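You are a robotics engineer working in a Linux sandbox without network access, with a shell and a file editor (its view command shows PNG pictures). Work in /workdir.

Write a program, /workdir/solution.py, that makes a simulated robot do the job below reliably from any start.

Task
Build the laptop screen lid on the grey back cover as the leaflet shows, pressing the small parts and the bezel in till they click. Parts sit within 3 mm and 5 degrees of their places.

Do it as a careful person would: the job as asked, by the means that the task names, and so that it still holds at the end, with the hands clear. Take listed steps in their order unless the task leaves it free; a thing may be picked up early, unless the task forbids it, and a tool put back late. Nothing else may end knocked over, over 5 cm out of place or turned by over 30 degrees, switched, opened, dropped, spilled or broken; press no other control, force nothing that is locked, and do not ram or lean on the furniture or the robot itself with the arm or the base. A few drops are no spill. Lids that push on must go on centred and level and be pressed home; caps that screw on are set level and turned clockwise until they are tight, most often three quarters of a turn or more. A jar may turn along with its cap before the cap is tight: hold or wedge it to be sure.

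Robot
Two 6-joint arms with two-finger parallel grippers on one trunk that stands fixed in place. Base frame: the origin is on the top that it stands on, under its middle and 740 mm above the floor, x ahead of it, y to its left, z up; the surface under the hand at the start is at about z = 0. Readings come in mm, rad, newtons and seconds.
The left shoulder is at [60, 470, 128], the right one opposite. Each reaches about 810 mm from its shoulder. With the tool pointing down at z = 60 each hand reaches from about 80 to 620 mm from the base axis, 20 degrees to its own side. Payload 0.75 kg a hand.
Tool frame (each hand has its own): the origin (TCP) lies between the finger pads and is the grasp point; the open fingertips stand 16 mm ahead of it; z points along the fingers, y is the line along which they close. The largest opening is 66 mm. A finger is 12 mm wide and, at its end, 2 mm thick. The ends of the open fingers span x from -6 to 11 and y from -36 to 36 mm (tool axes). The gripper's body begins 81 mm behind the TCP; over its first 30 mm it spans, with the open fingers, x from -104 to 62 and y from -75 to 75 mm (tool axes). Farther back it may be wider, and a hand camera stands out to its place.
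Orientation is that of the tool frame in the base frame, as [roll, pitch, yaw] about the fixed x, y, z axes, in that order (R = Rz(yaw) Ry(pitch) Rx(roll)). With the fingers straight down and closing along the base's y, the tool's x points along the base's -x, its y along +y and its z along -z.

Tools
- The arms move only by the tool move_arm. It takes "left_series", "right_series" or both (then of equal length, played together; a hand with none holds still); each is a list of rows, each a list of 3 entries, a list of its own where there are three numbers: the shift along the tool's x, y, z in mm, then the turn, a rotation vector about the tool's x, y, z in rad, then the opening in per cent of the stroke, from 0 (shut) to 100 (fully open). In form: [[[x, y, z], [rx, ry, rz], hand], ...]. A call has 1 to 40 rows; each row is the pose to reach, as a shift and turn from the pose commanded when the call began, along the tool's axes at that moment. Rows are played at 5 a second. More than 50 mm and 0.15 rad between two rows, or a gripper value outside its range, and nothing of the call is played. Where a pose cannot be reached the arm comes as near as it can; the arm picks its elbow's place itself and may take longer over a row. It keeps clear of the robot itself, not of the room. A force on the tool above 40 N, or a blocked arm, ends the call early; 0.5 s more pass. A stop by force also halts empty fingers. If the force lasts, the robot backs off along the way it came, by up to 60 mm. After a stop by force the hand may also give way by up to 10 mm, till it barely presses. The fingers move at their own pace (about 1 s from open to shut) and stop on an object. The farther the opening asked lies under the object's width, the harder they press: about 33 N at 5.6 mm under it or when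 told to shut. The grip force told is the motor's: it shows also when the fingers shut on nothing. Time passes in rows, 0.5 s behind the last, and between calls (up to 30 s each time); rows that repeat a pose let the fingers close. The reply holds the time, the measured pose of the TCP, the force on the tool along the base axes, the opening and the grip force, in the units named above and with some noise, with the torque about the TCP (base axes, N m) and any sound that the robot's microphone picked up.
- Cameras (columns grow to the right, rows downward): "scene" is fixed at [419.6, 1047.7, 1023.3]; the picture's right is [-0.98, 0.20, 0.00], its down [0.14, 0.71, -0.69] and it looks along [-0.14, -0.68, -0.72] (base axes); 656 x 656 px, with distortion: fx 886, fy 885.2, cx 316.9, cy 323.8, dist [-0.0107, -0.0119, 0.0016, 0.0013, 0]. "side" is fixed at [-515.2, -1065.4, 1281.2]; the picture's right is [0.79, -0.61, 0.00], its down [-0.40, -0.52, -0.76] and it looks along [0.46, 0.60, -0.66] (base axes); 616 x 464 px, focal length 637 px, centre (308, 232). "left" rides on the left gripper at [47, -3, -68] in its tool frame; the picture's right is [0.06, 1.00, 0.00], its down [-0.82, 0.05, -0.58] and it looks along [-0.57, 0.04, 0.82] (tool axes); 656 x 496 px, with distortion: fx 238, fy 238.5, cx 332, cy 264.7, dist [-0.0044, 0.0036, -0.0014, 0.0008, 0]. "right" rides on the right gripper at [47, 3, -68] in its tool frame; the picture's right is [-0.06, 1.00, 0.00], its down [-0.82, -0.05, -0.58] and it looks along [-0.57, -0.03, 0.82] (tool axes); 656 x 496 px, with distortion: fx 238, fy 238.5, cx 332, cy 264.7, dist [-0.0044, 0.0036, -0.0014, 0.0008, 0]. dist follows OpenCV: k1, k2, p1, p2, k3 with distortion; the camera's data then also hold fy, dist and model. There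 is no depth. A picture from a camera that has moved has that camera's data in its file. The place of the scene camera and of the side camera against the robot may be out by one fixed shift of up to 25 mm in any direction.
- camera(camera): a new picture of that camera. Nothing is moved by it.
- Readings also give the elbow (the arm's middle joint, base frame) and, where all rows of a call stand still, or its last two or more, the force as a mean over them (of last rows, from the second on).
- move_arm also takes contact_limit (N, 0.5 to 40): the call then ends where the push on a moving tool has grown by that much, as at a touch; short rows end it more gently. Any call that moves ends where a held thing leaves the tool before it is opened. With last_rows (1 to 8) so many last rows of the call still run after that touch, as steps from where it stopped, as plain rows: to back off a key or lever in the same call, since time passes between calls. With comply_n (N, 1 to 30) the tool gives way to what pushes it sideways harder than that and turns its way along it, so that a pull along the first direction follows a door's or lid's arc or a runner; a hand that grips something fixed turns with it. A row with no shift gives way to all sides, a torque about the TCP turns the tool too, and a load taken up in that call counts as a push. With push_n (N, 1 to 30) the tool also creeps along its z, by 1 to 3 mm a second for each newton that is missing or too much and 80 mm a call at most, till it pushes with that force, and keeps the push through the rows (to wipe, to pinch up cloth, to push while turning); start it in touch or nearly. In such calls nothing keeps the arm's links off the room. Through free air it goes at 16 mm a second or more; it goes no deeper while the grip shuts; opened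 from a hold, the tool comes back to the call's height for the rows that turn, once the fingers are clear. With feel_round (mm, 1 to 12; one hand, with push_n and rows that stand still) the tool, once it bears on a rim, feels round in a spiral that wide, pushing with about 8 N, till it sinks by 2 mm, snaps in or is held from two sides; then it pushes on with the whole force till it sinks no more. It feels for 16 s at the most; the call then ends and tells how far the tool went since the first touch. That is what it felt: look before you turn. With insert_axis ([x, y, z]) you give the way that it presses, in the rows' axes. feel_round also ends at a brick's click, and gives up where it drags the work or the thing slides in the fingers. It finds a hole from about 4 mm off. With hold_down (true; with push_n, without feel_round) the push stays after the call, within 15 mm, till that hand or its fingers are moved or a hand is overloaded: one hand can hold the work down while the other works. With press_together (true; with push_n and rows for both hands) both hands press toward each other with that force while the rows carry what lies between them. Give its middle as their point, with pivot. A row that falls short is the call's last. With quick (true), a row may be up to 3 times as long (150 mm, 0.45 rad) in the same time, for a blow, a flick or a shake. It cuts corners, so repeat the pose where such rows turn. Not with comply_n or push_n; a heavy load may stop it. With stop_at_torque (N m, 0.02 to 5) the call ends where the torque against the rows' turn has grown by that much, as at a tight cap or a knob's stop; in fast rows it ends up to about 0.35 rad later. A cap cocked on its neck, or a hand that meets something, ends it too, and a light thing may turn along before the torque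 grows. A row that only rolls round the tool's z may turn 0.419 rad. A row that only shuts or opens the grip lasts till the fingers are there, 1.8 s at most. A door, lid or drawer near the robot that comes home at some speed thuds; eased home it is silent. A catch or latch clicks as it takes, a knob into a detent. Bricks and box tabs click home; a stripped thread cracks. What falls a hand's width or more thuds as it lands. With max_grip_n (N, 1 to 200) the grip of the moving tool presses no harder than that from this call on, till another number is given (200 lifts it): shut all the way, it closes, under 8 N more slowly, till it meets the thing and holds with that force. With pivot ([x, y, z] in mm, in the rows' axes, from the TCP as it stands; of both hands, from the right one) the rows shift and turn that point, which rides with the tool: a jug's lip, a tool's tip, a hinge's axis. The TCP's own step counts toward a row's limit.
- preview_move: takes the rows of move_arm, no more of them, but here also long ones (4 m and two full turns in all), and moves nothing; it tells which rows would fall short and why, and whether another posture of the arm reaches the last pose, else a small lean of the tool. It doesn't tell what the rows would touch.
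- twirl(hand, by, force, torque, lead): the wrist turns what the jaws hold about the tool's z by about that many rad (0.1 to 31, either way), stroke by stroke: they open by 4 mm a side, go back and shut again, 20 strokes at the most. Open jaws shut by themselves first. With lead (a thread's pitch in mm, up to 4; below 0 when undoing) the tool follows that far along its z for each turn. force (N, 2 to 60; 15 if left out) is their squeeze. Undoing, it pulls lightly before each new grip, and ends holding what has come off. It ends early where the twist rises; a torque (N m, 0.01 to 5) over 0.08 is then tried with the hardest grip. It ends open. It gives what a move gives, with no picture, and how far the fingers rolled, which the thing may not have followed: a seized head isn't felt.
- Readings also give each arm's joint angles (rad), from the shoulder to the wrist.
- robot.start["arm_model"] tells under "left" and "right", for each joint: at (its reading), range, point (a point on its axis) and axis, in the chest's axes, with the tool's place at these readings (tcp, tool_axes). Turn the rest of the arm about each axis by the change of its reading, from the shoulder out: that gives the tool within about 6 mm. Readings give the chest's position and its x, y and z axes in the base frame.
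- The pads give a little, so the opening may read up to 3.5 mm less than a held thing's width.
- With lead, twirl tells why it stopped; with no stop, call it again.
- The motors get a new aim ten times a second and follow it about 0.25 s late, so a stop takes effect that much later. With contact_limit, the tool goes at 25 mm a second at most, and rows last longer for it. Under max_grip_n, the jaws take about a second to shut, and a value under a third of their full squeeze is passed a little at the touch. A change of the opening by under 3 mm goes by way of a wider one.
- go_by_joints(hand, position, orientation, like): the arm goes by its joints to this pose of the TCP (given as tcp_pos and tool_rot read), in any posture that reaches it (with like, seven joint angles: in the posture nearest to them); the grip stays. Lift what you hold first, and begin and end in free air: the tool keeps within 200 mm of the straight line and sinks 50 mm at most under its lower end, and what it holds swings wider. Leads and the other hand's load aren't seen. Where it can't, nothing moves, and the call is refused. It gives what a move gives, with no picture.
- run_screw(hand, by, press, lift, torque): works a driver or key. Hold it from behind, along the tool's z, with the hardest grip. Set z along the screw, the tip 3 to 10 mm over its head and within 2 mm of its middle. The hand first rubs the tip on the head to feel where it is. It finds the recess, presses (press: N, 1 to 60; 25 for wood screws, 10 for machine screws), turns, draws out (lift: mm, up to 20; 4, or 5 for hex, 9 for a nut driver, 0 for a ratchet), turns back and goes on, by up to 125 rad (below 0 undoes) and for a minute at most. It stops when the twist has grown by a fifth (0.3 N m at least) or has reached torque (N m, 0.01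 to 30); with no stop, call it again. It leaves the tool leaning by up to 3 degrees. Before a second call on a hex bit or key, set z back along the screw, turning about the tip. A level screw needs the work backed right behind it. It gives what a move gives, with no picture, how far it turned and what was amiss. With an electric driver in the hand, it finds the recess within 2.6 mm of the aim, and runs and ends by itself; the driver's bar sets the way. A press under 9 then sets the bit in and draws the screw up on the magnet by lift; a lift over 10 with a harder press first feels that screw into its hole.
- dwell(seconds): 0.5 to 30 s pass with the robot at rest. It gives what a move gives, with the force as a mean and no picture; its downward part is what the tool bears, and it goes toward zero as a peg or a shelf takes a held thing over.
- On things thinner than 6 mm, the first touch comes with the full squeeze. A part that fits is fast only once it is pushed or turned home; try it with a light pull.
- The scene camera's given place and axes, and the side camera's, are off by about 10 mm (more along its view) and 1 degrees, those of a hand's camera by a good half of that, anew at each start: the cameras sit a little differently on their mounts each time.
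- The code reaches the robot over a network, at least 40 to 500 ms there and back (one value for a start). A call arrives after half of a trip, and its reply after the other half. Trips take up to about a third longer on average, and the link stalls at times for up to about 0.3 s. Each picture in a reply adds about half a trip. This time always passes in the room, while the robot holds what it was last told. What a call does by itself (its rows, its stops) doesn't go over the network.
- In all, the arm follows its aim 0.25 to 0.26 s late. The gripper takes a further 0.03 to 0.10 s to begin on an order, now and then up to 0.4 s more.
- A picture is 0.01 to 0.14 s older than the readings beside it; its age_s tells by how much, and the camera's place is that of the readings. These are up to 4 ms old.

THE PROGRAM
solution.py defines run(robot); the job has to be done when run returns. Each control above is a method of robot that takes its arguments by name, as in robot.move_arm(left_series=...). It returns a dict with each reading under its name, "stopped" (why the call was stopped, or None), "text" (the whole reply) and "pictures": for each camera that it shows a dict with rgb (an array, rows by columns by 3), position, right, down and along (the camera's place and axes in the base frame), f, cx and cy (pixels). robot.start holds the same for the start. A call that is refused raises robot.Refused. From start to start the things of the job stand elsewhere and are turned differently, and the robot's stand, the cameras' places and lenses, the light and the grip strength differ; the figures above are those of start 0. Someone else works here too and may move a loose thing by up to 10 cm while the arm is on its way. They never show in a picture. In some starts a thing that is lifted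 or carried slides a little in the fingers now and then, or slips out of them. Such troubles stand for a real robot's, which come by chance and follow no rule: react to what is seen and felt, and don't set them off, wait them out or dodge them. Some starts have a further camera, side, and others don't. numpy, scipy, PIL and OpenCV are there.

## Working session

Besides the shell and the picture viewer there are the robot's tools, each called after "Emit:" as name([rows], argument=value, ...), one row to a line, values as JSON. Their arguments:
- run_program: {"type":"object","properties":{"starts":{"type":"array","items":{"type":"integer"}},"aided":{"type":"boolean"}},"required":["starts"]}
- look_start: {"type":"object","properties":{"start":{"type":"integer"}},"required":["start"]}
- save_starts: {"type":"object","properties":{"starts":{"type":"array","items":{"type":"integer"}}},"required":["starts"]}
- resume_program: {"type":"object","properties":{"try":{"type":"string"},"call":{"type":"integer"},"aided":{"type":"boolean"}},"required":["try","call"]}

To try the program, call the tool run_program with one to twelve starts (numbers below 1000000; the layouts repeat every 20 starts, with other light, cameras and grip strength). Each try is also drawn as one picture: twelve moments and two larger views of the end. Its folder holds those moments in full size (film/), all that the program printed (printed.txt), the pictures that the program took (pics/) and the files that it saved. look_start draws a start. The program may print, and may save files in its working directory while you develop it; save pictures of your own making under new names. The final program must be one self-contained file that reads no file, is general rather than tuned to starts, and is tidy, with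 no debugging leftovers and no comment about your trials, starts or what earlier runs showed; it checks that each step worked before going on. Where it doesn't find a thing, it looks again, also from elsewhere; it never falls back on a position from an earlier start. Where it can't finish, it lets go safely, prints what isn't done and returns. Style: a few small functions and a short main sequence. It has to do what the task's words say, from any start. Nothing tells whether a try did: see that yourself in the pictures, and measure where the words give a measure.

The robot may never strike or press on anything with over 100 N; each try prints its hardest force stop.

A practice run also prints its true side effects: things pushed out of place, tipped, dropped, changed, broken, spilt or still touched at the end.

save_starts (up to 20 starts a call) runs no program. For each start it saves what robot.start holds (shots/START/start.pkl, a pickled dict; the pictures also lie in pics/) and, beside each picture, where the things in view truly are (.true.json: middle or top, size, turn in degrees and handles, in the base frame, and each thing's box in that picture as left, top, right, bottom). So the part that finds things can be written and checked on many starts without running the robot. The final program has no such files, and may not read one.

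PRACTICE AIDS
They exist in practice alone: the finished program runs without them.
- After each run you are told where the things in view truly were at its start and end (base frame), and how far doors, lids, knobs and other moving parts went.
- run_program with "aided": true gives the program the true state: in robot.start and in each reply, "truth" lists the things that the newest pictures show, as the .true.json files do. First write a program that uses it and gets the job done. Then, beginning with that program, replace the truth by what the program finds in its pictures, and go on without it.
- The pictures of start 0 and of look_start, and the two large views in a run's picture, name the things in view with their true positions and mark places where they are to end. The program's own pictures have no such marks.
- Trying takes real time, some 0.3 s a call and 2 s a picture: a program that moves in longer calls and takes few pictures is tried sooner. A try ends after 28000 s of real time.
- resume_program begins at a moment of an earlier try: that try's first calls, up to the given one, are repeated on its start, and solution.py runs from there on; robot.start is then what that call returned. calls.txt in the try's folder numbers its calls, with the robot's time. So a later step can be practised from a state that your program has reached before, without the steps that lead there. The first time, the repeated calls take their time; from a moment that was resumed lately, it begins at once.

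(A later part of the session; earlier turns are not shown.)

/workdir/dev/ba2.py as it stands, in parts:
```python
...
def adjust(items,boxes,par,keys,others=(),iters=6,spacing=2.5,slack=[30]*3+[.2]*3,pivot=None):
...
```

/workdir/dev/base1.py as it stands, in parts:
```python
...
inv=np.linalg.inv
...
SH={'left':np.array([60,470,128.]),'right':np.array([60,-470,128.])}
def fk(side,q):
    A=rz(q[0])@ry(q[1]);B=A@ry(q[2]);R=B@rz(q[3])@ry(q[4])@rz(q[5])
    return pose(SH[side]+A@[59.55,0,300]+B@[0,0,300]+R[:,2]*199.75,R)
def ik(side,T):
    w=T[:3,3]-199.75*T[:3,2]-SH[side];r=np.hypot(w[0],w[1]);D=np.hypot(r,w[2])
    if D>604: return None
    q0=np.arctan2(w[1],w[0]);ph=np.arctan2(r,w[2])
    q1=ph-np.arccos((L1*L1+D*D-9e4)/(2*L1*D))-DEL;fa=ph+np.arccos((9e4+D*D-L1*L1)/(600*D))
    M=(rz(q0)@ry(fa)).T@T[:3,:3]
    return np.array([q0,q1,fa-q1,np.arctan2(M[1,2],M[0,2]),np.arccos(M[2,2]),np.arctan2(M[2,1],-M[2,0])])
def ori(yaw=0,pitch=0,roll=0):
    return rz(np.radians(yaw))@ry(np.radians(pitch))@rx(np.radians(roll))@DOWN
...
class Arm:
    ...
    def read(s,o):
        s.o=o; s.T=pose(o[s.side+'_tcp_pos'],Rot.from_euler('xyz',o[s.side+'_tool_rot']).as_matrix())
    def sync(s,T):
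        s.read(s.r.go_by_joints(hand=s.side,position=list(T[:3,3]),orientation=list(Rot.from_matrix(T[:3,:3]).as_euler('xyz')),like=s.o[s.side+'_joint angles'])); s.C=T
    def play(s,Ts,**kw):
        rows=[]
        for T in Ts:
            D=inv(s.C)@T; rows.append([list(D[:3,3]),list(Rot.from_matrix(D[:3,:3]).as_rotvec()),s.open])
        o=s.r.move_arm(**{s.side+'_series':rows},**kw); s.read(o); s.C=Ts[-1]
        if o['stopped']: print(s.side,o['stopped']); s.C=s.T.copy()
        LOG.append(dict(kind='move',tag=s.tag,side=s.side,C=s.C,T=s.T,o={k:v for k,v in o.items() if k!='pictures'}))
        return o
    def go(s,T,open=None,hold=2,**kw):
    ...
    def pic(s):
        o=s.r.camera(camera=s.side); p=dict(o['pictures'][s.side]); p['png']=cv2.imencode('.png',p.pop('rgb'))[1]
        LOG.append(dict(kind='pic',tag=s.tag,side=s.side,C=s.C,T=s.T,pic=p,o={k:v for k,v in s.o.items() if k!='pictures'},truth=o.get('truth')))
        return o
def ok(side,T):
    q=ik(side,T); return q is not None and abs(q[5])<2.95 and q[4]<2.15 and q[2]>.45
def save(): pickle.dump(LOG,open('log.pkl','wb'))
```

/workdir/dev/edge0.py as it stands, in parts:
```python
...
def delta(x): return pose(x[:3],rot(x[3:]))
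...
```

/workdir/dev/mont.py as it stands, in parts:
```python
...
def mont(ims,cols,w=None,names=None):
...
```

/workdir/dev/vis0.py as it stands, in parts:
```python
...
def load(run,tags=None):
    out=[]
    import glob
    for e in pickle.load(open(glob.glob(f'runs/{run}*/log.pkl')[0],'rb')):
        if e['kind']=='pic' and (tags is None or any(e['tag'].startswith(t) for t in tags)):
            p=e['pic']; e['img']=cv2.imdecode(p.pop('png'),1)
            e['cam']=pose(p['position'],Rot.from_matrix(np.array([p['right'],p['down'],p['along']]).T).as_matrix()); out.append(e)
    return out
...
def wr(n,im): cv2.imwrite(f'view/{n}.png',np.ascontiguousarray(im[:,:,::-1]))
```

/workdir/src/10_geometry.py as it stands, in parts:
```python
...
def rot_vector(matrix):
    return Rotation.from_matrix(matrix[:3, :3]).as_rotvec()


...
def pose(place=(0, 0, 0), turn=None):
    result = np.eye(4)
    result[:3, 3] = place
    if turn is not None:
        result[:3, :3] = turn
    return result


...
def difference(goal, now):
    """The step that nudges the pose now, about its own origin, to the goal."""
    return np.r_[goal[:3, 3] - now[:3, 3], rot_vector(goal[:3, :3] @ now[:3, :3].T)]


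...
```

```bash
cd /workdir; cat > dev/kin.py <<'E'
from lib import *
from scipy.optimize import least_squares
np.set_printoptions(precision=1)
E=pickle.load(open('dev/ba5c.pkl','rb'))
for e in E: e['W']=pose([313,-50,0])@e['true'];e['q']=ik(e['side'],e['T']);e['qc']=ik(e['side'],e['C']);e['X']=inv(e['T'])@e['cam']
for side in('left','right'):
    G=[e for e in E[:60] if e['side']==side];X=G[0]['X'].copy();X[:3,3]=np.mean([e['X'][:3,3] for e in G],0);X[:3,:3]=Rot.from_matrix([e['X'][:3,:3] for e in G]).mean().as_matrix()
    print(side,X[:3,3],np.std([e['X'][:3,3] for e in G],0))
    for e in E:
        if e['side']==side: e['q']=ik(side,e['cam']@inv(X))
    def res(x):
        out=[]
        for e in G:
            T=fk(side,e['q']+x[:6])@edge0.delta(x[6:12]);out.append(difference(e['W']@inv(X),T)*[1,1,1,200,200,200])
        return np.r_[np.ravel(out),x[:6]*20,x[6:9]*.3,x[9:]*100]
    r=least_squares(res,np.zeros(12));x=r.x
    print('raw',res(x*0)[:-12].reshape(-1,6).mean(0),res(x*0)[:-12].reshape(-1,6).std(0))
    print('offs mrad',x[:6]*1e3,'mount',x[6:9],x[9:]*1e3,'res',r.fun[:-12].reshape(-1,6).std(0))
    for e in E:
        if e['side']==side: e['dq']=(ik(side,e['W']@inv(X)@inv(edge0.delta(x[6:12])))-e['q'])*1e3
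    for a,e in list(zip(G,G[1:]))[:16]: print(e['q'],np.sign(e['q']-a['q']),e['dq'])
for j in range(6):
    G=[e for e in E if e['tag']==f'j{j}'];print(j,np.array([e['dq'][j] for e in G]))
print(np.array([e['dq'] for e in E[60:]]).std(0))
E
time python3 dev/kin.py
```

```text
left [ 47.1  -2.8 -68.9] [0.4 0.3 0.2]
raw [-2.4 -0.2  4.8 -7.9  7.2 10.1] [3.1 6.5 3.4 2.5 2.8 2.4]
offs mrad [ 13.1 -16.3  30.5 -52.6 -32.  -29.5] mount [ 5.6  0.4 -4.9] [-11.8   0.   -1.2] res [1.  5.1 2.1 0.5 1.4 0.7]
[-1.1  0.3  1.7 -0.5  0.8 -2.1] [ 1.  1.  1. -1.  1.  1.] [  9.3 -14.4  26.1 -55.1 -33.3 -24.5]
[-1.   0.6  1.1 -0.   1.4 -2. ] [ 1.  1. -1.  1.  1.  1.] [ 13.9 -22.9  42.8 -53.2 -39.4 -29.1]
[-1.   0.6  1.1 -0.5  1.2 -1.9] [-1. -1.  1. -1. -1.  1.] [ 13.3 -25.9  50.1 -58.1 -43.6 -13.6]
[-1.1  0.5  1.4 -0.   1.4 -1.9] [-1. -1.  1.  1.  1.  1.] [ 10.9 -17.5  32.2 -50.2 -33.3 -31.9]
[-1.1  0.4  1.6 -0.3  1.2 -1.9] [ 1. -1.  1. -1. -1.  1.] [ 13.2 -11.   22.8 -53.8 -26.  -28.8]
[-1.2  0.5  1.4 -0.   1.3 -1.9] [-1.  1. -1.  1.  1.  1.] [ 11.4 -14.   29.8 -49.5 -32.7 -32.3]
[-1.1  0.6  1.1  0.   1.3 -1.8] [ 1.  1. -1.  1. -1.  1.] [ 12.5 -22.9  43.7 -50.9 -40.4 -30. ]
[-1.   0.4  1.6 -0.3  1.1 -1.8] [ 1. -1.  1. -1. -1.  1.] [ 12.7 -13.8  25.  -52.  -29.4 -27.1]
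[-1.1  0.7  0.9  0.   1.5 -1.7] [-1.  1. -1.  1.  1.  1.] [ 13.4 -31.1  58.2 -51.4 -47.5 -27.7]
[-1.   0.2  1.9 -0.6  1.  -1.5] [ 1. -1.  1. -1. -1.  1.] [ 13.6 -15.   26.7 -56.6 -31.3 -18.6]
[-1.1  0.2  1.7 -0.3  1.3 -1.1] [-1. -1. -1.  1.  1.  1.] [ 19.1  -9.8  18.  -56.  -21.9 -19.5]
[-1.1  0.4  1.5 -0.   1.3 -0.4] [-1.  1. -1.  1. -1.  1.] [ 16.1 -13.6  27.6 -52.4 -36.5 -25. ]
[-1.2  0.6  1.1 -0.   1.4 -0. ] [-1.  1. -1. -1.  1.  1.] [ 13.5 -11.6  23.7 -48.4 -31.9 -29.2]
[-1.2  0.7  1.1  0.   1.6  0.3] [-1.  1. -1.  1.  1.  1.] [ 13.9 -11.6  25.8 -50.9 -35.6 -28.7]
[-1.2  0.8  0.8  0.1  1.5  0.3] [ 1.  1. -1.  1. -1.  1.] [ 13.8 -17.5  35.7 -49.6 -37.5 -30.5]
[-1.3  1.   0.6  0.4  1.9  0.7] [-1.  1. -1.  1.  1.  1.] [ 11.7 -16.4  37.  -52.6 -35.5 -38.7]
right [ 47.1   2.8 -68.6] [0.7 0.6 0.2]
raw [  4.6  -5.6   4.2 -12.   -1.2  19.5] [3.5 3.8 3.  2.2 3.1 2.7]
offs mrad [  2.3  24.5 -31.1 -46.4  52.5 -80. ] mount [ 5.6  0.3 -5.6] [ 5.6 -5.5 -3.2] res [0.6 1.4 1.5 0.5 0.8 0.3]
[ 0.9  0.7  1.1  0.   1.4 -2.2] [-1.  1. -1.  1.  1.  1.] [  0.8  33.4 -52.5 -43.4  68.5 -81.6]
[ 0.6  0.3  1.7  0.   1.1 -2. ] [-1. -1.  1.  1. -1.  1.] [  3.7  37.8 -42.2 -39.6  62.  -82.8]
[ 0.6  0.4  1.4 -0.   1.4 -2. ] [-1.  1. -1. -1.  1.  1.] [  7.1  48.4 -56.8 -42.6  69.9 -80.9]
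[ 1.1  0.4  1.4 -0.3  1.4 -1.6] [ 1.  1.  1. -1. -1.  1.] [  1.7  20.1 -25.6 -48.8  48.4 -81.3]
[ 0.8  0.1  2.  -0.   0.9 -1.4] [-1. -1.  1.  1. -1.  1.] [  0.1  26.7 -28.9 -45.4  50.2 -84. ]
[ 0.9  0.3  1.6 -0.3  1.4 -1. ] [ 1.  1. -1. -1.  1.  1.] [  2.4  25.7 -29.7 -47.5  48.4 -81.1]
[ 1.   0.4  1.6 -0.3  1.6 -0.8] [ 1.  1.  1. -1.  1.  1.] [  0.5  21.7 -28.1 -51.5  50.5 -82.7]
[ 0.9  0.7  1.  -0.   1.5 -0.7] [-1.  1. -1.  1. -1.  1.] [  5.4  27.7 -40.2 -46.6  58.2 -77.7]
[ 1.4  1.   0.5 -0.3  2.1 -0.3] [ 1.  1. -1. -1.  1.  1.] [  0.4  44.8 -81.3 -55.   81.2 -92.8]
[ 0.9  0.3  1.4  0.   1.4 -0.3] [-1. -1.  1.  1. -1.  1.] [  4.   25.1 -30.3 -47.8  52.6 -77.9]
[ 1.   0.5  1.4 -0.1  1.3 -0.3] [ 1.  1. -1. -1. -1.  1.] [  2.6  23.2 -31.5 -44.9  54.7 -81.5]
[ 1.   0.6  1.  -0.   1.5 -0.2] [-1.  1. -1.  1.  1.  1.] [  3.4  28.4 -43.5 -44.7  61.  -78.9]
[ 1.   0.4  1.5 -0.1  1.2 -0.1] [ 1. -1.  1. -1. -1.  1.] [  2.   23.3 -30.9 -44.8  54.2 -81.4]
[1.1 0.3 1.6 0.2 1.5 0.6] [ 1. -1.  1.  1.  1.  1.] [ -2.7  21.4 -24.1 -45.7  50.4 -86. ]
[0.9 0.4 1.6 0.1 1.4 0.8] [-1.  1. -1. -1. -1.  1.] [  4.6  28.8 -39.6 -48.1  60.9 -75.7]
[0.7 0.4 1.7 0.5 1.4 1. ] [-1. -1.  1.  1. -1.  1.] [  6.5  28.8 -38.7 -48.6  58.6 -71. ]
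0 [-0.3 -0.   3.   2.6  3.3  3.3  3.9  3.1  3.2  3.6  3.   3.7  3.6 -2.9 -3.6 -3.7  3.3  3.3]
1 [20.6 20.5 20.4 21.8 22.7 21.1 23.3 22.8 22.8 21.2 21.  21.  21.2 20.2 21.  20.8 20.8 20.7]
2 [-22.  -21.7 -22.2 -22.4 -24.4 -24.7 -24.7 -23.4 -22.5 -21.3 -22.1 -20.2 -21.2 -20.4 -23.  -21.5 -21.7 -22.2]
3 [-51.4 -51.8 -51.7 -51.8 -51.9 -51.7 -51.9 -51.5 -51.6 -51.7 -52.1 -51.6 -50.9 -37.8 -37.7 -35.4 -51.6 -51.6]
4 [42.8 42.  42.6 43.  43.  43.5 41.8 41.5 41.9 41.6 42.  43.8 44.3 50.6 50.5 47.1 41.8 41.7]
5 [-77.4 -78.2 -77.7 -77.4 -77.3 -77.6 -76.6 -77.7 -77.3 -76.8 -77.3 -77.4 -76.8 -78.3 -77.1 -77.7 -77.7 -77.3]
[1.8 1.8 2.  3.4 2.2 3.7]
real	0m2.634s
user	0m1.722s
sys	0m0.228s
```

```bash
cd /workdir; cat > dev/kin.py <<'E'
from lib import *
from scipy.optimize import least_squares
np.set_printoptions(precision=1)
E=pickle.load(open('dev/ba5c.pkl','rb'))
for e in E: e['W']=pose([313,-50,0])@e['true'];e['X']=inv(e['T'])@e['cam']
for side in('left','right'):
    G=[e for e in E[:60] if e['side']==side];X=G[0]['X'].copy();X[:3,3]=np.mean([e['X'][:3,3] for e in G],0);X[:3,:3]=Rot.from_matrix([e['X'][:3,:3] for e in G]).mean().as_matrix()
    for e in G: e['q']=ik(side,e['cam']@inv(X))
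    for name,on in(('base',[1,0,0,0,0]),('base+rot',[1,1,0,0,0]),('base+sag',[1,0,1,0,0]),('sag',[0,0,1,0,0]),('base+sag+scale',[1,0,1,1,0]),('all',[1,1,1,1,1])):
        pr=np.r_[[20]*6,[.1]*3,[50]*3,[.03 if on[0] else 1e3]*3,[20 if on[1] else 1e6]*3,[20 if on[2] else 1e6]*3,20 if on[3] else 1e6,[20 if on[4] else 1e6]*6]
        def res(x):
            out=[]
            for e in G:
                q=e['q'];T0=fk(side,q);r=np.hypot(*(T0[:2,3]-100*T0[:2,2]-SH[side][:2]))/500
                dq=x[:6]+[0,x[18]*r,x[19]*(r-.6*np.sin(q[1]+.2)),0,x[20]*np.sin(q[1]+q[2]+q[4]),0]+x[22:]*(q-[0,.4,1.4,0,1.4,0])
                T=edge0.delta(x[12:18])@fk(side,q+dq)@edge0.delta(x[6:12]);W=e['W'].copy();W[:3,3]+=x[21]*(W[:3,3]-[313,-50,8])
                out.append(difference(W@inv(X),T)*[1,1,1,200,200,200])
            return np.r_[np.ravel(out),x*pr]
        r=least_squares(res,np.zeros(28),x_scale='jac');x=r.x
        print(side,name,'res',r.fun[:-28].reshape(-1,6).std(0),'\n   offs',x[:6]*1e3,'mount',x[6:9],x[9:12]*1e3,'base',x[12:15],x[15:18]*1e3,'sag',x[18:21]*1e3,'sc',x[21:22]*1e3,x[22:]*1e3 if on[4] else '')
E
time python3 dev/kin.py
```

```text
left base res [0.9 5.2 2.  0.5 1.4 0.6] 
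   offs [ 10.5  -8.3  19.9 -52.5 -30.1 -28.6] mount [ 5.7  0.5 -5.5] [-11.3  -0.   -4.6] base [0.1 2.6 0.2] [ 0. -0.  0.] sag [ 0. -0.  0.] sc [-0.] 
left base+rot res [0.9 5.1 2.  0.4 1.4 0.7] 
   offs [  7.1   3.2  20.2 -59.  -28.8 -27.9] mount [ 5.7  0.6 -5.6] [-11.4  -0.4  -4.5] base [4.2 1.6 2.8] [ -8.7 -12.    2.8] sag [ 0. -0.  0.] sc [-0.] 
left base+sag res [1.  5.  1.9 0.6 1.4 0.4] 
   offs [ 10.  -45.   73.4 -52.  -25.4 -29.5] mount [ 5.7  0.2 -5.7] [-10.9   0.   -4.7] base [ 1.4  0.7 -3.3] [ 0. -0.  0.] sag [ 25.7 -79.4  19.7] sc [-0.] 
left sag res [1.1 5.  1.9 0.6 1.4 0.7] 
   offs [ 12.9 -40.2  73.6 -51.9 -30.2 -27.1] mount [ 5.5  0.2 -4.5] [-11.4   0.5  -4.3] base [ 0.  0. -0.] [-0. -0.  0.] sag [ 23.2 -74.4  21.9] sc [-0.] 
left base+sag+scale res [1.1 5.  1.9 0.6 1.4 0.4] 
   offs [ 10.3 -41.5  67.1 -52.1 -25.  -29.2] mount [ 5.5  0.2 -5.7] [-10.9   0.   -4.7] base [ 1.2  0.6 -3.8] [ 0. -0.  0.] sag [ 23.7 -71.9  18.7] sc [-4.1] 
left all res [1.1 4.7 2.  0.5 1.4 0.9] 
   offs [-29.1 -17.   50.2 -61.  -35.3 -27.3] mount [  3.1   0.4 -12.6] [-10.8  -0.8  -4.4] base [ -7.1   2.  -12.9] [ -0.2 -10.  -21.1] sag [ 29.4 -71.4 -40.9] sc [-50.] [-55.  -54.  -42.9   5.1 -50.6  -1.3]
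right base res [0.4 0.3 0.8 0.4 0.7 0.3] 
   offs [ 15.7   0.9  -4.3 -45.   50.9 -60.9] mount [ 5.8  0.9 -5.3] [ 3.3 -5.5 -9.7] base [ 9.1  1.7 -3. ] [0. 0. 0.] sag [-0. -0. -0.] sc [0.] 
right base+rot res [0.4 0.4 0.6 0.4 0.7 0.2] 
   offs [  6.1   8.3  -4.9 -50.4  50.  -59.1] mount [ 5.8  1.  -5.5] [ 2.9 -5.3 -9.5] base [3.6 2.1 1.3] [ 8.2  1.3 10.2] sag [-0. -0. -0.] sc [0.] 
right base+sag res [0.4 0.3 0.8 0.4 0.7 0.3] 
   offs [ 15.5   4.4  -5.8 -45.   50.3 -61. ] mount [ 5.8  0.9 -5.8] [ 3.5 -5.9 -9.8] base [ 8.9  1.6 -3.2] [0. 0. 0.] sag [-2.8  1.9 -5.3] sc [0.] 
right sag res [0.7 1.4 0.9 0.6 0.8 0.2] 
   offs [  2.2  50.2 -43.5 -46.2  49.1 -72. ] mount [ 5.9  0.2 -6.9] [  5.7  -5.8 -11.5] base [0. 0. 0.] [0. 0. 0.] sag [-25.5  24.5  -8.4] sc [0.] 
right base+sag+scale res [0.4 0.3 0.8 0.4 0.7 0.2] 
   offs [ 15.5   4.8  -3.2 -45.   50.  -61.1] mount [ 6.   0.9 -6.1] [ 3.5 -5.9 -9.8] base [ 8.9  1.4 -3.1] [0. 0. 0.] sag [-2.9 -2.7 -4.5] sc [2.5] 
right all res [0.4 0.3 0.6 0.3 0.7 0.2] 
   offs [  8.   14.2  -6.7 -50.8  48.1 -59.1] mount [ 6.   1.  -6.5] [ 3.1 -5.6 -9.5] base [2.7 1.6 1.1] [ 7.5  2.2 11. ] sag [-4.9  2.2 -4.1] sc [1.2] [-2.9 -0.3 -0.8 -0.4  0.9  0. ]
real	0m46.914s
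user	0m36.989s
sys	0m0.206s
```

```bash
cd /workdir
cat dev/base1.py > solution.py; cat >> solution.py <<'E'
def run(robot):
    rng=np.random.default_rng(0)
    np.set_printoptions(precision=1,linewidth=250)
    A=Arm(robot,'right'); T0=pose([350,-120,80],ori()); A.sync(T0); q0=ik('right',T0)
    def err(): return (ik('right',A.C)-ik('right',A.T))*1e3
    f=open('out.txt','w')
    def pr(*a): print(*a,file=f)
    for T in (pose([300,-150,140],ori(20)),T0):
        A.go(T,hold=0); pr('moved',A.o['t'],err())
        for k in range(5): A.read(robot.dwell(seconds=.5 if k<3 else 3)); pr('  dwell',A.o['t'],err())
    p=robot.camera(camera='right')['pictures']['right'];pr(A.T[:3,:3].T@(p['position']-A.T[:3,3]))
    A.tag='rand'
    for k in range(30):
        while True:
            T=pose([rng.uniform(130,420),rng.uniform(-480,60),rng.uniform(60,150)],ori(rng.uniform(-60,60),rng.uniform(-10,10)))
            if ok('right',T) and np.hypot(*(T[:2,3]-[60,-470]))>240: break
        A.go(T,hold=1)
    SAG=np.array([0,17,9,0,0,0])*1e-3; FR=np.array([6,12,7,4,4,6])*1e-3
    for mode in ('plain','pulse','edge'):
      A.tag=mode
      for k in range(5):
        T=pose([rng.uniform(250,420),rng.uniform(-150,-30),60],ori(rng.uniform(-60,60)));q=ik('right',T)
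        A.go(fk('right',q-SAG+FR*np.sign(q-ik('right',A.T))),hold=0);out=[]
        for it in range(6):
            e=q-ik('right',A.T);d=A.T[:3,3]-T[:3,3];out.append(f'{np.hypot(*d[:2]):.1f}/{d[2]:.1f}')
            if mode=='plain': A.play([fk('right',ik('right',A.C)+e)])
            elif mode=='pulse': A.play([fk('right',q-SAG+FR*np.clip(e/.003,-1,1)*.8)]*2+[fk('right',q-SAG)])
            else: A.play([fk('right',q-SAG+FR*np.clip(e/.003,-1,1)*.8)])
        pr(mode,*out)
    save()
E
```

```text
(no output)
```

Emit:
run_program(starts=[5,28], aided=true)

```text
start 5: the program ran to its end; ended at 211 s after 149 calls; force stops 0; side effects: none; picture: runs/007_start5/film.png
truly, at the start (base frame, mm): new display panel middle [360.0, 388.0, 22.0], turned 171.0 degrees; left lid hinge middle [468.0, 51.0, 5.0], turned -180.0 degrees; hinge cap middle [134.0, 17.0, 4.0], turned 146.0 degrees; copper aerial middle [192.0, 222.0, 3.0], turned -72.0 degrees; white wire clip middle [170.0, -171.0, 3.0], turned 33.0 degrees; right lid hinge middle [523.0, -368.0, 5.0], turned -97.0 degrees; hinge cap middle [233.0, -249.0, 4.0], turned 41.0 degrees; copper aerial middle [182.0, -270.0, 3.0], turned 77.0 degrees; white wire clip middle [351.0, -264.0, 3.0], turned 142.0 degrees; green webcam board middle [263.0, 179.0, 3.0], turned -43.0 degrees; pink microphone middle [335.0, -365.0, 3.0], turned -87.0 degrees; gold lid catch middle [460.0, -194.0, 3.0], turned 77.0 degrees; new black bezel middle [328.0, -415.0, 17.0], turned 0.0 degrees; red bumper middle [86.0, -17.0, 4.0], turned -33.0 degrees; red bumper middle [419.0, -274.0, 4.0], turned 73.0 degrees; grey back cover middle [313.0, -50.0, 11.0], turned -90.0 degrees
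truly, at the end (base frame, mm): new display panel middle [360.0, 388.0, 22.0], turned 171.0 degrees; left lid hinge middle [468.0, 51.0, 5.0], turned -180.0 degrees; hinge cap middle [134.0, 17.0, 4.0], turned 146.0 degrees; copper aerial middle [192.0, 222.0, 3.0], turned -72.0 degrees; white wire clip middle [170.0, -171.0, 3.0], turned 33.0 degrees; right lid hinge middle [523.0, -368.0, 5.0], turned -97.0 degrees; hinge cap middle [233.0, -249.0, 4.0], turned 41.0 degrees; copper aerial middle [182.0, -270.0, 3.0], turned 77.0 degrees; white wire clip middle [351.0, -264.0, 3.0], turned 142.0 degrees; green webcam board middle [263.0, 179.0, 3.0], turned -43.0 degrees; pink microphone middle [335.0, -365.0, 3.0], turned -87.0 degrees; gold lid catch middle [476.0, -288.0, 3.0], turned 81.0 degrees; new black bezel middle [328.0, -415.0, 17.0], turned 0.0 degrees; red bumper middle [86.0, -17.0, 4.0], turned -33.0 degrees; red bumper middle [419.0, -274.0, 4.0], turned 73.0 degrees; grey back cover middle [313.0, -50.0, 11.0], turned -90.0 degrees

start 28: the program ran to its end; ended at 264 s after 149 calls; force stops 0; side effects: none; picture: runs/007_start28/film.png
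truly, at the start (base frame, mm): new display panel middle [403.0, 396.0, 20.0], turned -85.0 degrees; left lid hinge middle [518.0, 100.0, 5.0], turned -180.0 degrees; hinge cap middle [428.0, 211.0, 4.0], turned -112.0 degrees; copper aerial middle [176.0, 267.0, 3.0], turned 13.0 degrees; white wire clip middle [147.0, 35.0, 3.0], turned -123.0 degrees; right lid hinge middle [518.0, -100.0, 5.0], turned 0.0 degrees; hinge cap middle [345.0, -335.0, 4.0], turned -149.0 degrees; copper aerial middle [119.0, -175.0, 3.0], turned 160.0 degrees; white wire clip middle [341.0, -246.0, 3.0], turned -93.0 degrees; green webcam board middle [212.0, 47.0, 3.0], turned 95.0 degrees; pink microphone middle [396.0, -256.0, 3.0], turned 174.0 degrees; gold lid catch middle [424.0, -201.0, 3.0], turned 154.0 degrees; new black bezel middle [377.0, -382.0, 14.0], turned -2.0 degrees; red bumper middle [276.0, 211.0, 4.0], turned -148.0 degrees; red bumper middle [305.0, -187.0, 4.0], turned 164.0 degrees; grey back cover middle [363.0, 0.0, 11.0], turned -90.0 degrees
truly, at the end (base frame, mm): new display panel middle [403.0, 396.0, 20.0], turned -85.0 degrees; left lid hinge middle [518.0, 100.0, 5.0], turned -180.0 degrees; hinge cap middle [428.0, 211.0, 4.0], turned -112.0 degrees; copper aerial middle [176.0, 267.0, 3.0], turned 13.0 degrees; white wire clip middle [147.0, 35.0, 3.0], turned -123.0 degrees; right lid hinge middle [518.0, -100.0, 5.0], turned 0.0 degrees; hinge cap middle [345.0, -335.0, 4.0], turned -149.0 degrees; copper aerial middle [119.0, -175.0, 3.0], turned 160.0 degrees; white wire clip middle [341.0, -246.0, 3.0], turned -93.0 degrees; green webcam board middle [212.0, 47.0, 3.0], turned 95.0 degrees; pink microphone middle [396.0, -256.0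, 3.0], turned 174.0 degrees; gold lid catch middle [424.0, -201.0, 3.0], turned 154.0 degrees; new black bezel middle [377.0, -382.0, 14.0], turned -2.0 degrees; red bumper middle [276.0, 211.0, 4.0], turned -148.0 degrees; red bumper middle [305.0, -187.0, 4.0], turned 164.0 degrees; grey back cover middle [363.0, 0.0, 11.0], turned -90.0 degrees
```

```bash
cd /workdir; ls -la --time-style=full-iso runs/00[78]*/printed.txt; cat runs/00[78]*/out.txt
```

```text
-rw-r--r-- 1 agent agent 0 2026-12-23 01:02:56.262737385 +0000 runs/007_start28/printed.txt
-rw-r--r-- 1 agent agent 0 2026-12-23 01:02:56.844337795 +0000 runs/007_start5/printed.txt
moved 3.0 [  6.8 -31.9   8.7  -0.3  -1.8  -7.5]
  dwell 4.5 [  6.5 -31.8   7.8   0.3  -3.8  -5.9]
  dwell 6.0 [  6.8 -31.9   7.3   0.3  -3.1  -5.6]
  dwell 7.5 [  6.7 -31.1   6.    0.3  -2.8  -5.7]
  dwell 11.4 [  5.1 -29.3   3.9   2.1  -3.5  -5.7]
  dwell 15.3 [  4.8 -28.1   2.6   2.1  -3.4  -6. ]
moved 16.8 [  1.3 -14.   -4.1   1.5 -15.8  16.7]
  dwell 18.3 [  1.4 -14.9  -4.    1.7 -12.2  16.6]
  dwell 19.7 [  1.6 -15.4  -2.8   1.7 -12.9  15.8]
  dwell 21.1 [  2.2 -15.2  -2.7   0.3 -11.6  16.9]
  dwell 25.2 [  2.6 -16.4   0.7   1.1 -13.2  16.1]
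  dwell 29.1 [  3.6 -16.8   1.3  -0.3 -11.9  16.5]
[ 47.9   3.9 -68.3]
plain 5.4/2.2 1.6/0.5 1.6/-0.6 1.1/-0.5 1.2/-0.4 1.3/-0.4
plain 10.3/1.0 5.6/0.0 2.6/0.1 1.0/-0.3 0.5/-1.8 0.7/-1.9
plain 4.3/1.4 4.5/4.1 2.6/3.2 1.8/2.1 1.6/-0.4 1.7/-0.5
plain 13.7/0.9 2.8/-0.3 1.6/0.0 2.1/0.0 2.9/-3.0 1.8/-3.2
plain 10.9/0.4 1.5/-0.9 0.3/-0.2 0.6/0.0 0.7/0.0 2.5/0.2
pulse 6.7/3.1 6.6/2.9 7.0/2.8 6.5/2.6 6.3/2.6 6.9/2.6
pulse 7.2/0.7 5.7/1.0 5.8/1.1 6.3/1.2 5.7/1.1 6.2/1.2
pulse 12.8/1.0 11.9/2.1 11.1/2.1 10.2/1.3 9.9/1.2 10.4/1.0
pulse 6.7/2.0 7.8/2.1 7.9/2.1 8.1/2.1 8.2/2.1 8.1/2.1
pulse 6.4/2.7 6.9/2.9 6.0/2.5 6.1/2.7 6.1/2.1 6.2/2.1
edge 10.6/0.2 10.4/0.4 8.5/0.6 8.5/0.6 8.4/0.6 8.3/0.7
edge 15.5/-0.3 14.4/0.4 13.0/0.3 13.3/0.2 11.9/0.3 11.7/0.3
edge 4.8/3.6 6.7/3.3 6.6/2.3 6.5/2.3 6.3/2.3 6.2/2.3
edge 13.4/-0.1 12.8/0.2 12.6/0.2 12.4/0.3 12.3/0.4 12.2/0.6
edge 6.6/0.9 6.6/0.7 6.6/0.7 6.5/0.7 6.4/0.7 6.4/0.7
moved 2.7 [  3.6 -28.5   5.   -0.    0.7  -7.7]
  dwell 3.7 [  3.7 -27.9   3.3  -1.4  -2.1  -4.2]
  dwell 4.9 [  3.7 -27.4   2.7  -1.4  -1.9  -4.3]
  dwell 6.0 [  3.5 -26.8   1.8  -1.4  -1.7  -4.5]
  dwell 9.5 [  3.5 -24.9   0.2  -1.4  -2.   -4.5]
  dwell 13.1 [  3.2 -23.7  -0.9  -1.4  -2.2  -4.8]
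moved 14.4 [ -3.7 -17.3   1.5  -1.3 -12.2   9.6]
  dwell 15.6 [ -4.  -18.7   3.1  -0.7  -5.4   7. ]
  dwell 16.6 [ -3.8 -18.9   3.5  -0.7  -5.5   7.1]
  dwell 17.8 [ -3.8 -18.9   3.5  -0.7  -5.5   7.1]
  dwell 21.4 [ -3.5 -19.4   4.   -0.7  -5.5   7.5]
  dwell 25.0 [ -3.1 -19.9   4.5  -0.8  -5.5   5.8]
[ 47.2   3.3 -68.5]
plain 2.2/-1.8 1.7/-0.4 1.6/0.3 1.3/0.3 1.6/-0.5 0.6/-1.9
plain 1.7/-2.4 2.4/-2.1 1.5/-2.5 1.1/-3.1 1.1/0.0 1.1/0.8
plain 0.3/-2.4 0.4/-0.5 1.3/-0.1 1.1/0.0 0.9/0.2 0.6/1.4
plain 3.9/-6.6 3.2/-4.5 2.0/-3.8 1.2/0.3 2.1/0.3 2.8/1.2
plain 1.8/-2.3 1.8/-2.2 1.8/-7.4 2.4/-3.9 0.8/1.2 1.0/1.1
pulse 3.7/1.0 1.9/-0.3 0.7/-0.2 1.8/-0.3 0.5/-0.2 1.5/-0.6
pulse 0.5/-1.1 2.2/-0.9 0.7/-0.8 1.5/-0.7 0.8/-0.7 1.0/-0.7
pulse 5.8/-0.7 1.4/0.1 0.6/0.2 0.4/0.3 0.3/0.3 0.7/0.3
pulse 2.8/-2.9 1.5/-3.2 1.0/-3.2 0.8/-3.6 0.7/-3.3 0.7/-3.2
pulse 2.7/-0.2 1.9/-1.0 0.8/-1.3 1.0/-1.2 0.4/-1.1 0.4/-0.8
edge 2.9/-1.7 0.5/-1.8 0.1/-2.1 1.1/-2.0 0.5/-0.8 0.7/-0.7
edge 1.5/-2.2 0.7/-3.6 1.6/-4.1 1.0/-4.2 0.6/-4.0 0.9/-3.8
edge 3.1/1.2 0.5/-0.8 0.3/1.9 1.9/0.9 1.4/0.5 0.5/0.6
edge 1.5/-2.7 0.8/-2.8 0.6/-2.6 0.2/-2.9 0.6/-3.0 0.3/-2.3
edge 4.3/-1.2 1.7/-1.7 0.5/-2.3 1.5/-2.3 0.3/-1.8 1.6/-0.8
```

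```bash
cd /workdir; cat > dev/t.py <<'E'
from lib import *
np.set_printoptions(precision=1)
E=pickle.load(open('dev/ba5c.pkl','rb'))
X=np.array([(inv(e['T'])@e['cam']) for e in E]);R0=Rot.from_matrix(X[60:,:3,:3]).mean().as_matrix()
D=np.array([np.r_[x[:3,3],rot_vector(x[:3,:3]@R0.T)*1e3] for x in X]);print(D[60:].mean(0),D[60:].std(0),D[30:60].mean(0),D[30:60].std(0));print(D[60:75,:2].T)
print(np.array([(ik('right',e['cam']@inv(pose(D[30:,:3].mean(0),R0)))-ik('right',e['T']))*1e3 for e in E[30:45]]).T)
def J(q):
    T=fk('right',q);return np.array([difference(fk('right',q+np.eye(6)[k]*1e-5),T)/1e-5 for k in range(6)]).T*np.array([1e-3]*3+[1]*3)[:,None]
for run in('005_start5','007_start5','007_start28'):
    L=[e for e in pickle.load(open(f'runs/{run}/log.pkl','rb')) if e['kind']=='move' and e['side']=='right']
    q=np.array([ik('right',e['T']) for e in L]);d=np.array([ik('right',e['C']) for e in L])-q
    tau=np.array([J(a).T@np.r_[e['o']['right_force'],e['o']['right_wrist_torque']] for a,e in zip(q,L)])
    print(run,'read-ik',(np.array([np.delete(e['o']['right_joint angles'],2) for e in L])-q).std(0)*1e3)
    for j in range(6):
        p=np.polyfit(d[:,j],tau[:,j],1);print('  ',j,f'K {p[0]:.1f} sag {-p[1]/p[0]*1e3:.1f} r {np.corrcoef(d[:,j],tau[:,j])[0,1]:.2f} tau sd {tau[:,j].std():.2f}')
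    if run=='007_start5': print((d[:34:2]*1e3).T)
E
python3 dev/t.py
```

```text
[ 47.1   3.7 -68.6  -0.    0.   -0. ] [0.2 0.2 0.2 0.8 0.7 0.7] [ 47.1   2.8 -68.6  -0.3  -0.7   0.3] [0.7 0.6 0.2 1.  0.7 0.7]
[[47.1 46.8 47.1 47.4 47.1 47.  46.8 46.8 47.  46.7 47.3 47.  47.  47.  47. ]
 [ 3.8  3.9  3.4  3.6  3.8  3.8  3.8  3.8  4.   3.7  3.7  3.6  3.7  3.9  4. ]]
[[  3.2   2.    2.8   2.2   0.4   1.4   0.4  -0.3  -0.7  -0.2  -0.5  -1.2  -0.5  -1.3  -0.4]
 [  4.9   6.6   4.7   4.6   6.1   3.5   4.7   3.8   5.4  10.4   3.1   3.3   3.7   3.    0.4]
 [ -7.  -11.8  -7.3  -7.8 -10.   -5.2  -7.2  -6.1 -10.5 -19.7  -5.3  -5.7  -5.5  -4.5  -0.7]
 [  1.7   1.4  -0.2   0.9   0.9   0.6   2.1   0.5   1.5  -2.2   1.6   1.8   1.    0.7   0.6]
 [  4.9   7.6   3.7   4.6   5.1   3.3   4.    2.2   5.1   8.8   2.3   2.4   1.5   1.1   0.1]
 [  2.5   1.7   3.2   2.5   1.8   0.8  -1.7   0.1  -0.5  -4.1  -0.4  -1.4   0.6  -1.6  -0.4]]
005_start5 read-ik [0.6 0.8 1.1 1.  1.1 1. ]
   0 K -12.5 sag -1.3 r -0.18 tau sd 0.22
   1 K -9.9 sag -7.4 r -0.18 tau sd 0.38
   2 K -57.2 sag -8.9 r -0.45 tau sd 0.84
   3 K -6.8 sag -3.9 r -0.16 tau sd 0.11
   4 K -4.8 sag 17.0 r -0.04 tau sd 0.53
   5 K -4.5 sag -0.9 r -0.43 tau sd 0.04
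007_start5 read-ik [0.7 0.8 1.2 0.9 1.2 1.1]
   0 K -15.9 sag -1.0 r -0.23 tau sd 0.24
   1 K -1.1 sag 190.1 r -0.03 tau sd 0.43
   2 K -98.8 sag -8.6 r -0.72 tau sd 1.12
   3 K -6.1 sag -0.5 r -0.14 tau sd 0.10
   4 K 17.8 sag 11.9 r 0.11 tau sd 0.76
   5 K -4.6 sag -0.3 r -0.58 tau sd 0.04
[[  3.6  -1.5  -4.6 -13.   -6.    4.9  -8.4 -10.    6.2   2.5  -0.2  -2.1  -1.8 -10.1  -5.9  -0.4   3.7]
 [-28.5 -24.5 -16.7 -22.   -3.4 -18.2 -11.6 -24.8  -0.8 -23.   -7.  -10.3 -10.5 -12.4 -24.3 -32.4  -1.1]
 [  5.   -0.4   4.   -7.1  -8.4  -5.2 -18.6  -2.3 -25.1  -0.9 -14.5 -19.4 -14.9  -7.1   4.4   0.2 -28.9]
 [ -0.   -0.3   0.1   0.4   0.4  -7.5  -1.4   1.    2.7   2.9  -1.6  -0.8   4.4   0.2   2.3  -2.8  -2.1]
 [  0.7   6.2 -12.7   2.4   6.4   0.8   5.5   0.9   7.2  -1.5  -6.1   7.8   1.4  -4.   -3.7   1.7   5.7]
 [ -7.7  10.3   4.5 -17.4  -0.6   4.2 -10.4 -12.9   9.7   4.2  -4.1   1.8 -15.  -11.9  -6.1  -2.5   8.2]]
007_start28 read-ik [0.7 0.8 1.1 0.8 1.2 1. ]
   0 K -2.7 sag 21.0 r -0.09 tau sd 0.22
   1 K 14.3 sag -8.8 r 0.37 tau sd 0.44
   2 K -46.2 sag -28.2 r -0.62 tau sd 1.26
   3 K -13.8 sag 2.0 r -0.30 tau sd 0.10
   4 K 43.2 sag 2.9 r 0.41 tau sd 0.82
   5 K -2.9 sag -12.0 r -0.44 tau sd 0.05
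```

```bash
cd /workdir; cat > dev/t.py <<'E'
from lib import *
np.set_printoptions(precision=0,linewidth=250)
L=[e for e in pickle.load(open(f'runs/007_start28/log.pkl','rb')) if e['kind']=='move' and e['side']=='right']
q=np.array([ik('right',e['T']) for e in L]);d=np.array([ik('right',e['C']) for e in L])-q
print((d[:36]*1e3).T.round().astype(int));print((np.diff(q[:36],axis=0,prepend=q[:1])*10).T.round().astype(int));print((q[:36,2]*10).astype(int))
print((d[36::4]*1e3).T.round().astype(int))
print({l for e in L for l in e['o']['text'].split('\n') if not l.startswith(('left_','right_','t:','chest','right joints'))})
E
python3 dev/t.py
```

```text
[[  7   1  -2   3  -8   3  -7   5  -5  -3   2   7 -11  17   3  10  17  24  18  27  14  -3  17   3  12   4  31  12   5  16  10  22  11  15  19  17]
 [-32 -14 -19  -4 -28  -8 -17 -17  -5  -8 -22 -14 -13  20 -12  11  19   9   2  19  10   8  -1  -2   7  -5   8  14   1  15 -10   6  16  16  14  10]
 [  9  -4  -1 -27   9 -20  -2   4   6 -11   1   2 -23 -58 -13 -19 -46 -29 -15 -22 -42 -11 -23 -19 -30 -20 -28 -54 -20 -52 -26 -27 -40 -40 -38 -34]
 [  0   1   4  -1   1  -1   4  -1   1   0  -2  -1   1   6   4   3   3   1   5   2   3   4   2   5   5   0   1   5  -2   5   0   1   3   1   2   1]
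 [ -2 -16   4   9  -3   6  -5  -6 -11  -5   0  -2   5  12  -2   1   6   1  -7 -10   3 -14   3  -6  -1   3   1  16   3  14   3   0   4   3   1  -1]
 [ -7  17  11  -5  -1   4  -9  -3   6  10  -3   8  -9 -17 -26 -10  -5 -13 -11  -1 -25 -19  -3 -31 -28 -14  -5 -13 -26  -3 -21  -2 -13 -25 -24 -22]]
[[  0   0  -5   3  -8  14  -7   4  -4  -4   1   8  -8   7   0  -3   2  -7   5  -8  12  -2   3  -4   2  -2 -10  11  -2   3  -4  -5   7   0   0   0]
 [  0   2  -5   5  -5   5  -4  -2   0   2  -1  -2   0  10  -7   0   2  -3  -2  -2   9  -9   8  -5   3  -2  -1   7  -8   8  -3  -3   2   0   0   0]
 [  0  -1   7  -9   7  -6   7   0   1  -3   1   2   0 -13   9   1  -5   4   2   3 -10   9  -8   5  -4   3   1  -8  11 -12   3   7  -3   0   0   0]
 [  0   0   1   0   0  -1   0   0   0   1  -2  -1   1   1   0   0   1  -1   1   0  -2   0   0   0   0   0   1  -1   0   1  -1   0   0   0   0   0]
 [  0  -1  -3   5  -2   0  -3   2  -1   1   0   0  -1   4  -2  -1   3   0  -1   0  -1   1   1  -1   1   0   1  -1   0   2   1  -4   0   0   0   0]
 [  0   3   5  -7   3   9 -16  -1   9   1   3   5 -11  -6   0   0  15 -22  22  -7  -4   4  12 -13  -6  15 -15   1  -4  19 -19   0   2   0   0   0]]
[16 15 22 12 19 13 20 20 21 18 19 21 21  8 17 18 13 17 19 22 12 21 12 18 14 17 18 10 21  9 12 19 17 16 16 16]
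[[ 15  21  22  24  12  18  21  18  12  12   8  11  18  20  14   8   9  19  19  26  18  16  25  24  17  16]
 [  7  12  -6  10   8  13  18  15   3   0  -3  -1   2 -12   2   5  -1   6   6  20 -10  11  16  16   1   0]
 [-31 -42 -24 -37 -30 -46 -58 -55 -29 -27 -28 -30 -37 -23 -33 -34 -27 -36 -35 -63 -16 -33 -56 -54 -25 -25]
 [  1   4  -3  -1   1   3  -1   3   0   4   1   3   1   1   0   3   2   4   0   0  -1   3   0   2   7   7]
 [ -1   5   1   1   4  11  16  14   6   4   4   6  12   6   5   4   1   4   6  25   0   7  17  15   5   5]
 [-20 -16 -14 -16 -18 -14 -19 -15 -13 -14 -11 -15  -9  -5  -9 -15 -15 -19 -15 -11  -4 -20 -16 -15 -19 -20]]
{'right hand out of reach, approached as far as the arm can: row 11 (row 11: the arm would meet the other arm; short by 10.0 mm and 0.035 rad)'}
```

```bash
cd /workdir
cat dev/base1.py > solution.py; cat >> solution.py <<'E'
def run(robot):
    rng=np.random.default_rng(0)
    np.set_printoptions(precision=1,linewidth=250)
    f=open('out.txt','w')
    def pr(*a): print(*a,file=f)
    L=Arm(robot,'left');L.sync(pose([300,420,200],ori()))
    A=Arm(robot,'right');A.sync(pose([300,-300,200],ori()))
    def look(A,aim,yaw,pitch,d,tag):
        Rm=ori(yaw,pitch);T=pose(np.array(aim)-Rm@[-.25,0,.968]*d-Rm@[47,0,-68],Rm)
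        if not ok(A.side,T): pr('skip',tag,yaw); return
        U=A.C.copy();U[2,3]+=40;V=T.copy();V[2,3]+=40
        A.tag=tag
        if ok(A.side,U): A.go(U,hold=0)
        if ok(A.side,V): A.go(V,hold=0)
        A.go(T,hold=1);A.pic()
    for aim in([328,-415,20],):
        for yaw,pitch in((0,20),(90,20),(-90,20),(170,0)): look(A,aim,yaw,pitch,250,'bezel')
    for aim,yaw in(([190,-325,20],0),([190,-325,20],-90),([190,-505,20],0),([460,-325,20],-90),([460,-505,20],0),([328,-320,20],-90),([328,-500,20],90)):
        look(A,aim,yaw,0,130,'bezel');look(A,aim,yaw,-40,160,'bezel')
    for aim,yaw,pitch in(([500,-375,5],0,0),([500,-375,5],90,-30),([500,-375,5],-90,-30),([233,-249,5],40,-40),([351,-264,5],-40,-40),([182,-270,5],-90,-40)): look(A,aim,yaw,pitch,145,'small')
    A.go(pose([250,-200,120],ori()))
    for aim,yaw in(([225,-140,8],0),([225,-140,8],90),([400,-120,8],0),([400,-120,8],90)):
        look(A,aim,yaw,0,120,'cover');look(A,aim,yaw,-35,140,'cover')
    A.go(pose([170,-100,120],ori()),open=0);A.tag='press'
    for z in(30,20,15,10,5,0,-5,-10):
        A.go(pose([170,-100,z],ori()),hold=1);pr(z,A.T[:3,3],(ik('right',A.C)-ik('right',A.T))*1e3,A.o['right_mean force'],A.o['right_wrist_torque'])
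        if abs(A.o['right_force'][2])>17: break
    q=ik('right',A.C);pr(q*57.3)
    for j in range(5):
        for s in(-1,0,1,0):
            A.play([fk('right',q+np.eye(6)[j]*s*.02)]*2);pr(j,s,A.T[:3,3],(ik('right',A.C)-ik('right',A.T))*1e3,A.o['right_force'],A.o['right_wrist_torque'])
    A.go(pose([170,-100,120],ori()),open=100);A.go(pose([300,-450,200],ori()))
    for yaw,pitch in((0,20),(90,20),(-90,20)): look(L,[360,388,15],yaw,pitch,250,'panel')
    for aim,yaw,pitch in(([270,400,20],0,-30),([270,400,20],90,-30),([450,375,20],-90,-30),([450,375,20],90,-30),([263,179,5],-40,0)): look(L,aim,yaw,pitch,170,'panel')
    for aim,yaw,pitch in(([468,90,5],0,-10),([468,90,5],-90,-10),([468,100,5],-90,-40),([468,90,5],0,-40),([468,60,5],-45,-15),([468,100,5],-130,-15)): look(L,aim,yaw,pitch,135,'hinge')
    L.go(pose([300,420,200],ori()));L.tag='table'
    for yaw in(0,80,-100): L.go(pose([330,470,260],ori(yaw,0)));L.pic()
    save()
E
```

```text
(no output)
```

Emit:
run_program(starts=[5], aided=true)

```text
start 5: the program crashed; ended at 175 s after 133 calls; force stops 2, the hardest at 64 N; side effects: none; picture: runs/008_start5/film.png
truly, at the start (base frame, mm): new display panel middle [360.0, 388.0, 22.0], turned 171.0 degrees; left lid hinge middle [468.0, 51.0, 5.0], turned -180.0 degrees; hinge cap middle [134.0, 17.0, 4.0], turned 146.0 degrees; copper aerial middle [192.0, 222.0, 3.0], turned -72.0 degrees; white wire clip middle [170.0, -171.0, 3.0], turned 33.0 degrees; right lid hinge middle [523.0, -368.0, 5.0], turned -97.0 degrees; hinge cap middle [233.0, -249.0, 4.0], turned 41.0 degrees; copper aerial middle [182.0, -270.0, 3.0], turned 77.0 degrees; white wire clip middle [351.0, -264.0, 3.0], turned 142.0 degrees;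 green webcam board middle [263.0, 179.0, 3.0], turned -43.0 degrees; pink microphone middle [335.0, -365.0, 3.0], turned -87.0 degrees; gold lid catch middle [460.0, -194.0, 3.0], turned 77.0 degrees; new black bezel middle [328.0, -415.0, 17.0], turned 0.0 degrees; red bumper middle [86.0, -17.0, 4.0], turned -33.0 degrees; red bumper middle [419.0, -274.0, 4.0], turned 73.0 degrees; grey back cover middle [313.0, -50.0, 11.0], turned -90.0 degrees
truly, at the end (base frame, mm): new display panel middle [360.0, 388.0, 22.0], turned 171.0 degrees; left lid hinge middle [468.0, 51.0, 5.0], turned -180.0 degrees; hinge cap middle [134.0, 17.0, 4.0], turned 146.0 degrees; copper aerial middle [192.0, 222.0, 3.0], turned -72.0 degrees; white wire clip middle [170.0, -171.0, 3.0], turned 33.0 degrees; right lid hinge middle [523.0, -368.0, 5.0], turned -97.0 degrees; hinge cap middle [233.0, -249.0, 4.0], turned 41.0 degrees; copper aerial middle [182.0, -270.0, 3.0], turned 77.0 degrees; white wire clip middle [351.0, -264.0, 3.0], turned 142.0 degrees; green webcam board middle [263.0, 179.0, 3.0], turned -43.0 degrees; pink microphone middle [335.0, -365.0, 3.0], turned -87.0 degrees; gold lid catch middle [460.0, -194.0, 3.0], turned 77.0 degrees; new black bezel middle [332.0, -407.0, 17.0], turned 3.0 degrees; red bumper middle [86.0, -17.0, 4.0], turned -33.0 degrees; red bumper middle [419.0, -274.0, 4.0], turned 73.0 degrees; grey back cover middle [313.0, -50.0, 11.0], turned -90.0 degrees
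right stopped in row 24 (right hand): the force on the tool passed its limit at 64 N (the readings are from after the stop); the commanded pose is now the measured one
right stopped in row 6 (right hand): the force on the tool passed its limit at 58 N (the readings are from after the stop); the commanded pose is now the measured one
Traceback (most recent call last):
  File "solution.py", line 83, in run
    A.go(pose([170,-100,z],ori()),hold=1);pr(z,A.T[:3,3],(ik('right',A.C)-ik('right',A.T))*1e3,A.o['right_mean force'],A.o['right_wrist_torque'])
                                                                                               ~~~^^^^^^^^^^^^^^^^^^^^
KeyError: 'right_mean force'
```

```bash
cd /workdir; cat runs/008*/out.txt; python3 - <<'E'
import sys; sys.path.insert(0,'dev')
from lib import *
P=load('008');print([(i,e['tag']) for i,e in enumerate(P)][::3])
wr('a',mont([e['img'][:330,80:580] for e in P if e['tag'] in('hinge',)]+[e['img'][:330,80:580] for e in P if e['tag'] in('small',)],3))
E
```

```text
Traceback (most recent call last):
  File "<stdin>", line 3, in <module>
  File "/workdir/dev/vis0.py", line 9, in load
    for e in pickle.load(open(glob.glob(f'runs/{run}*/log.pkl')[0],'rb')):
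                              ~~~~~~~~~~~~~~~~~~~~~~~~~~~~~~~~~^^^
IndexError: list index out of range
```

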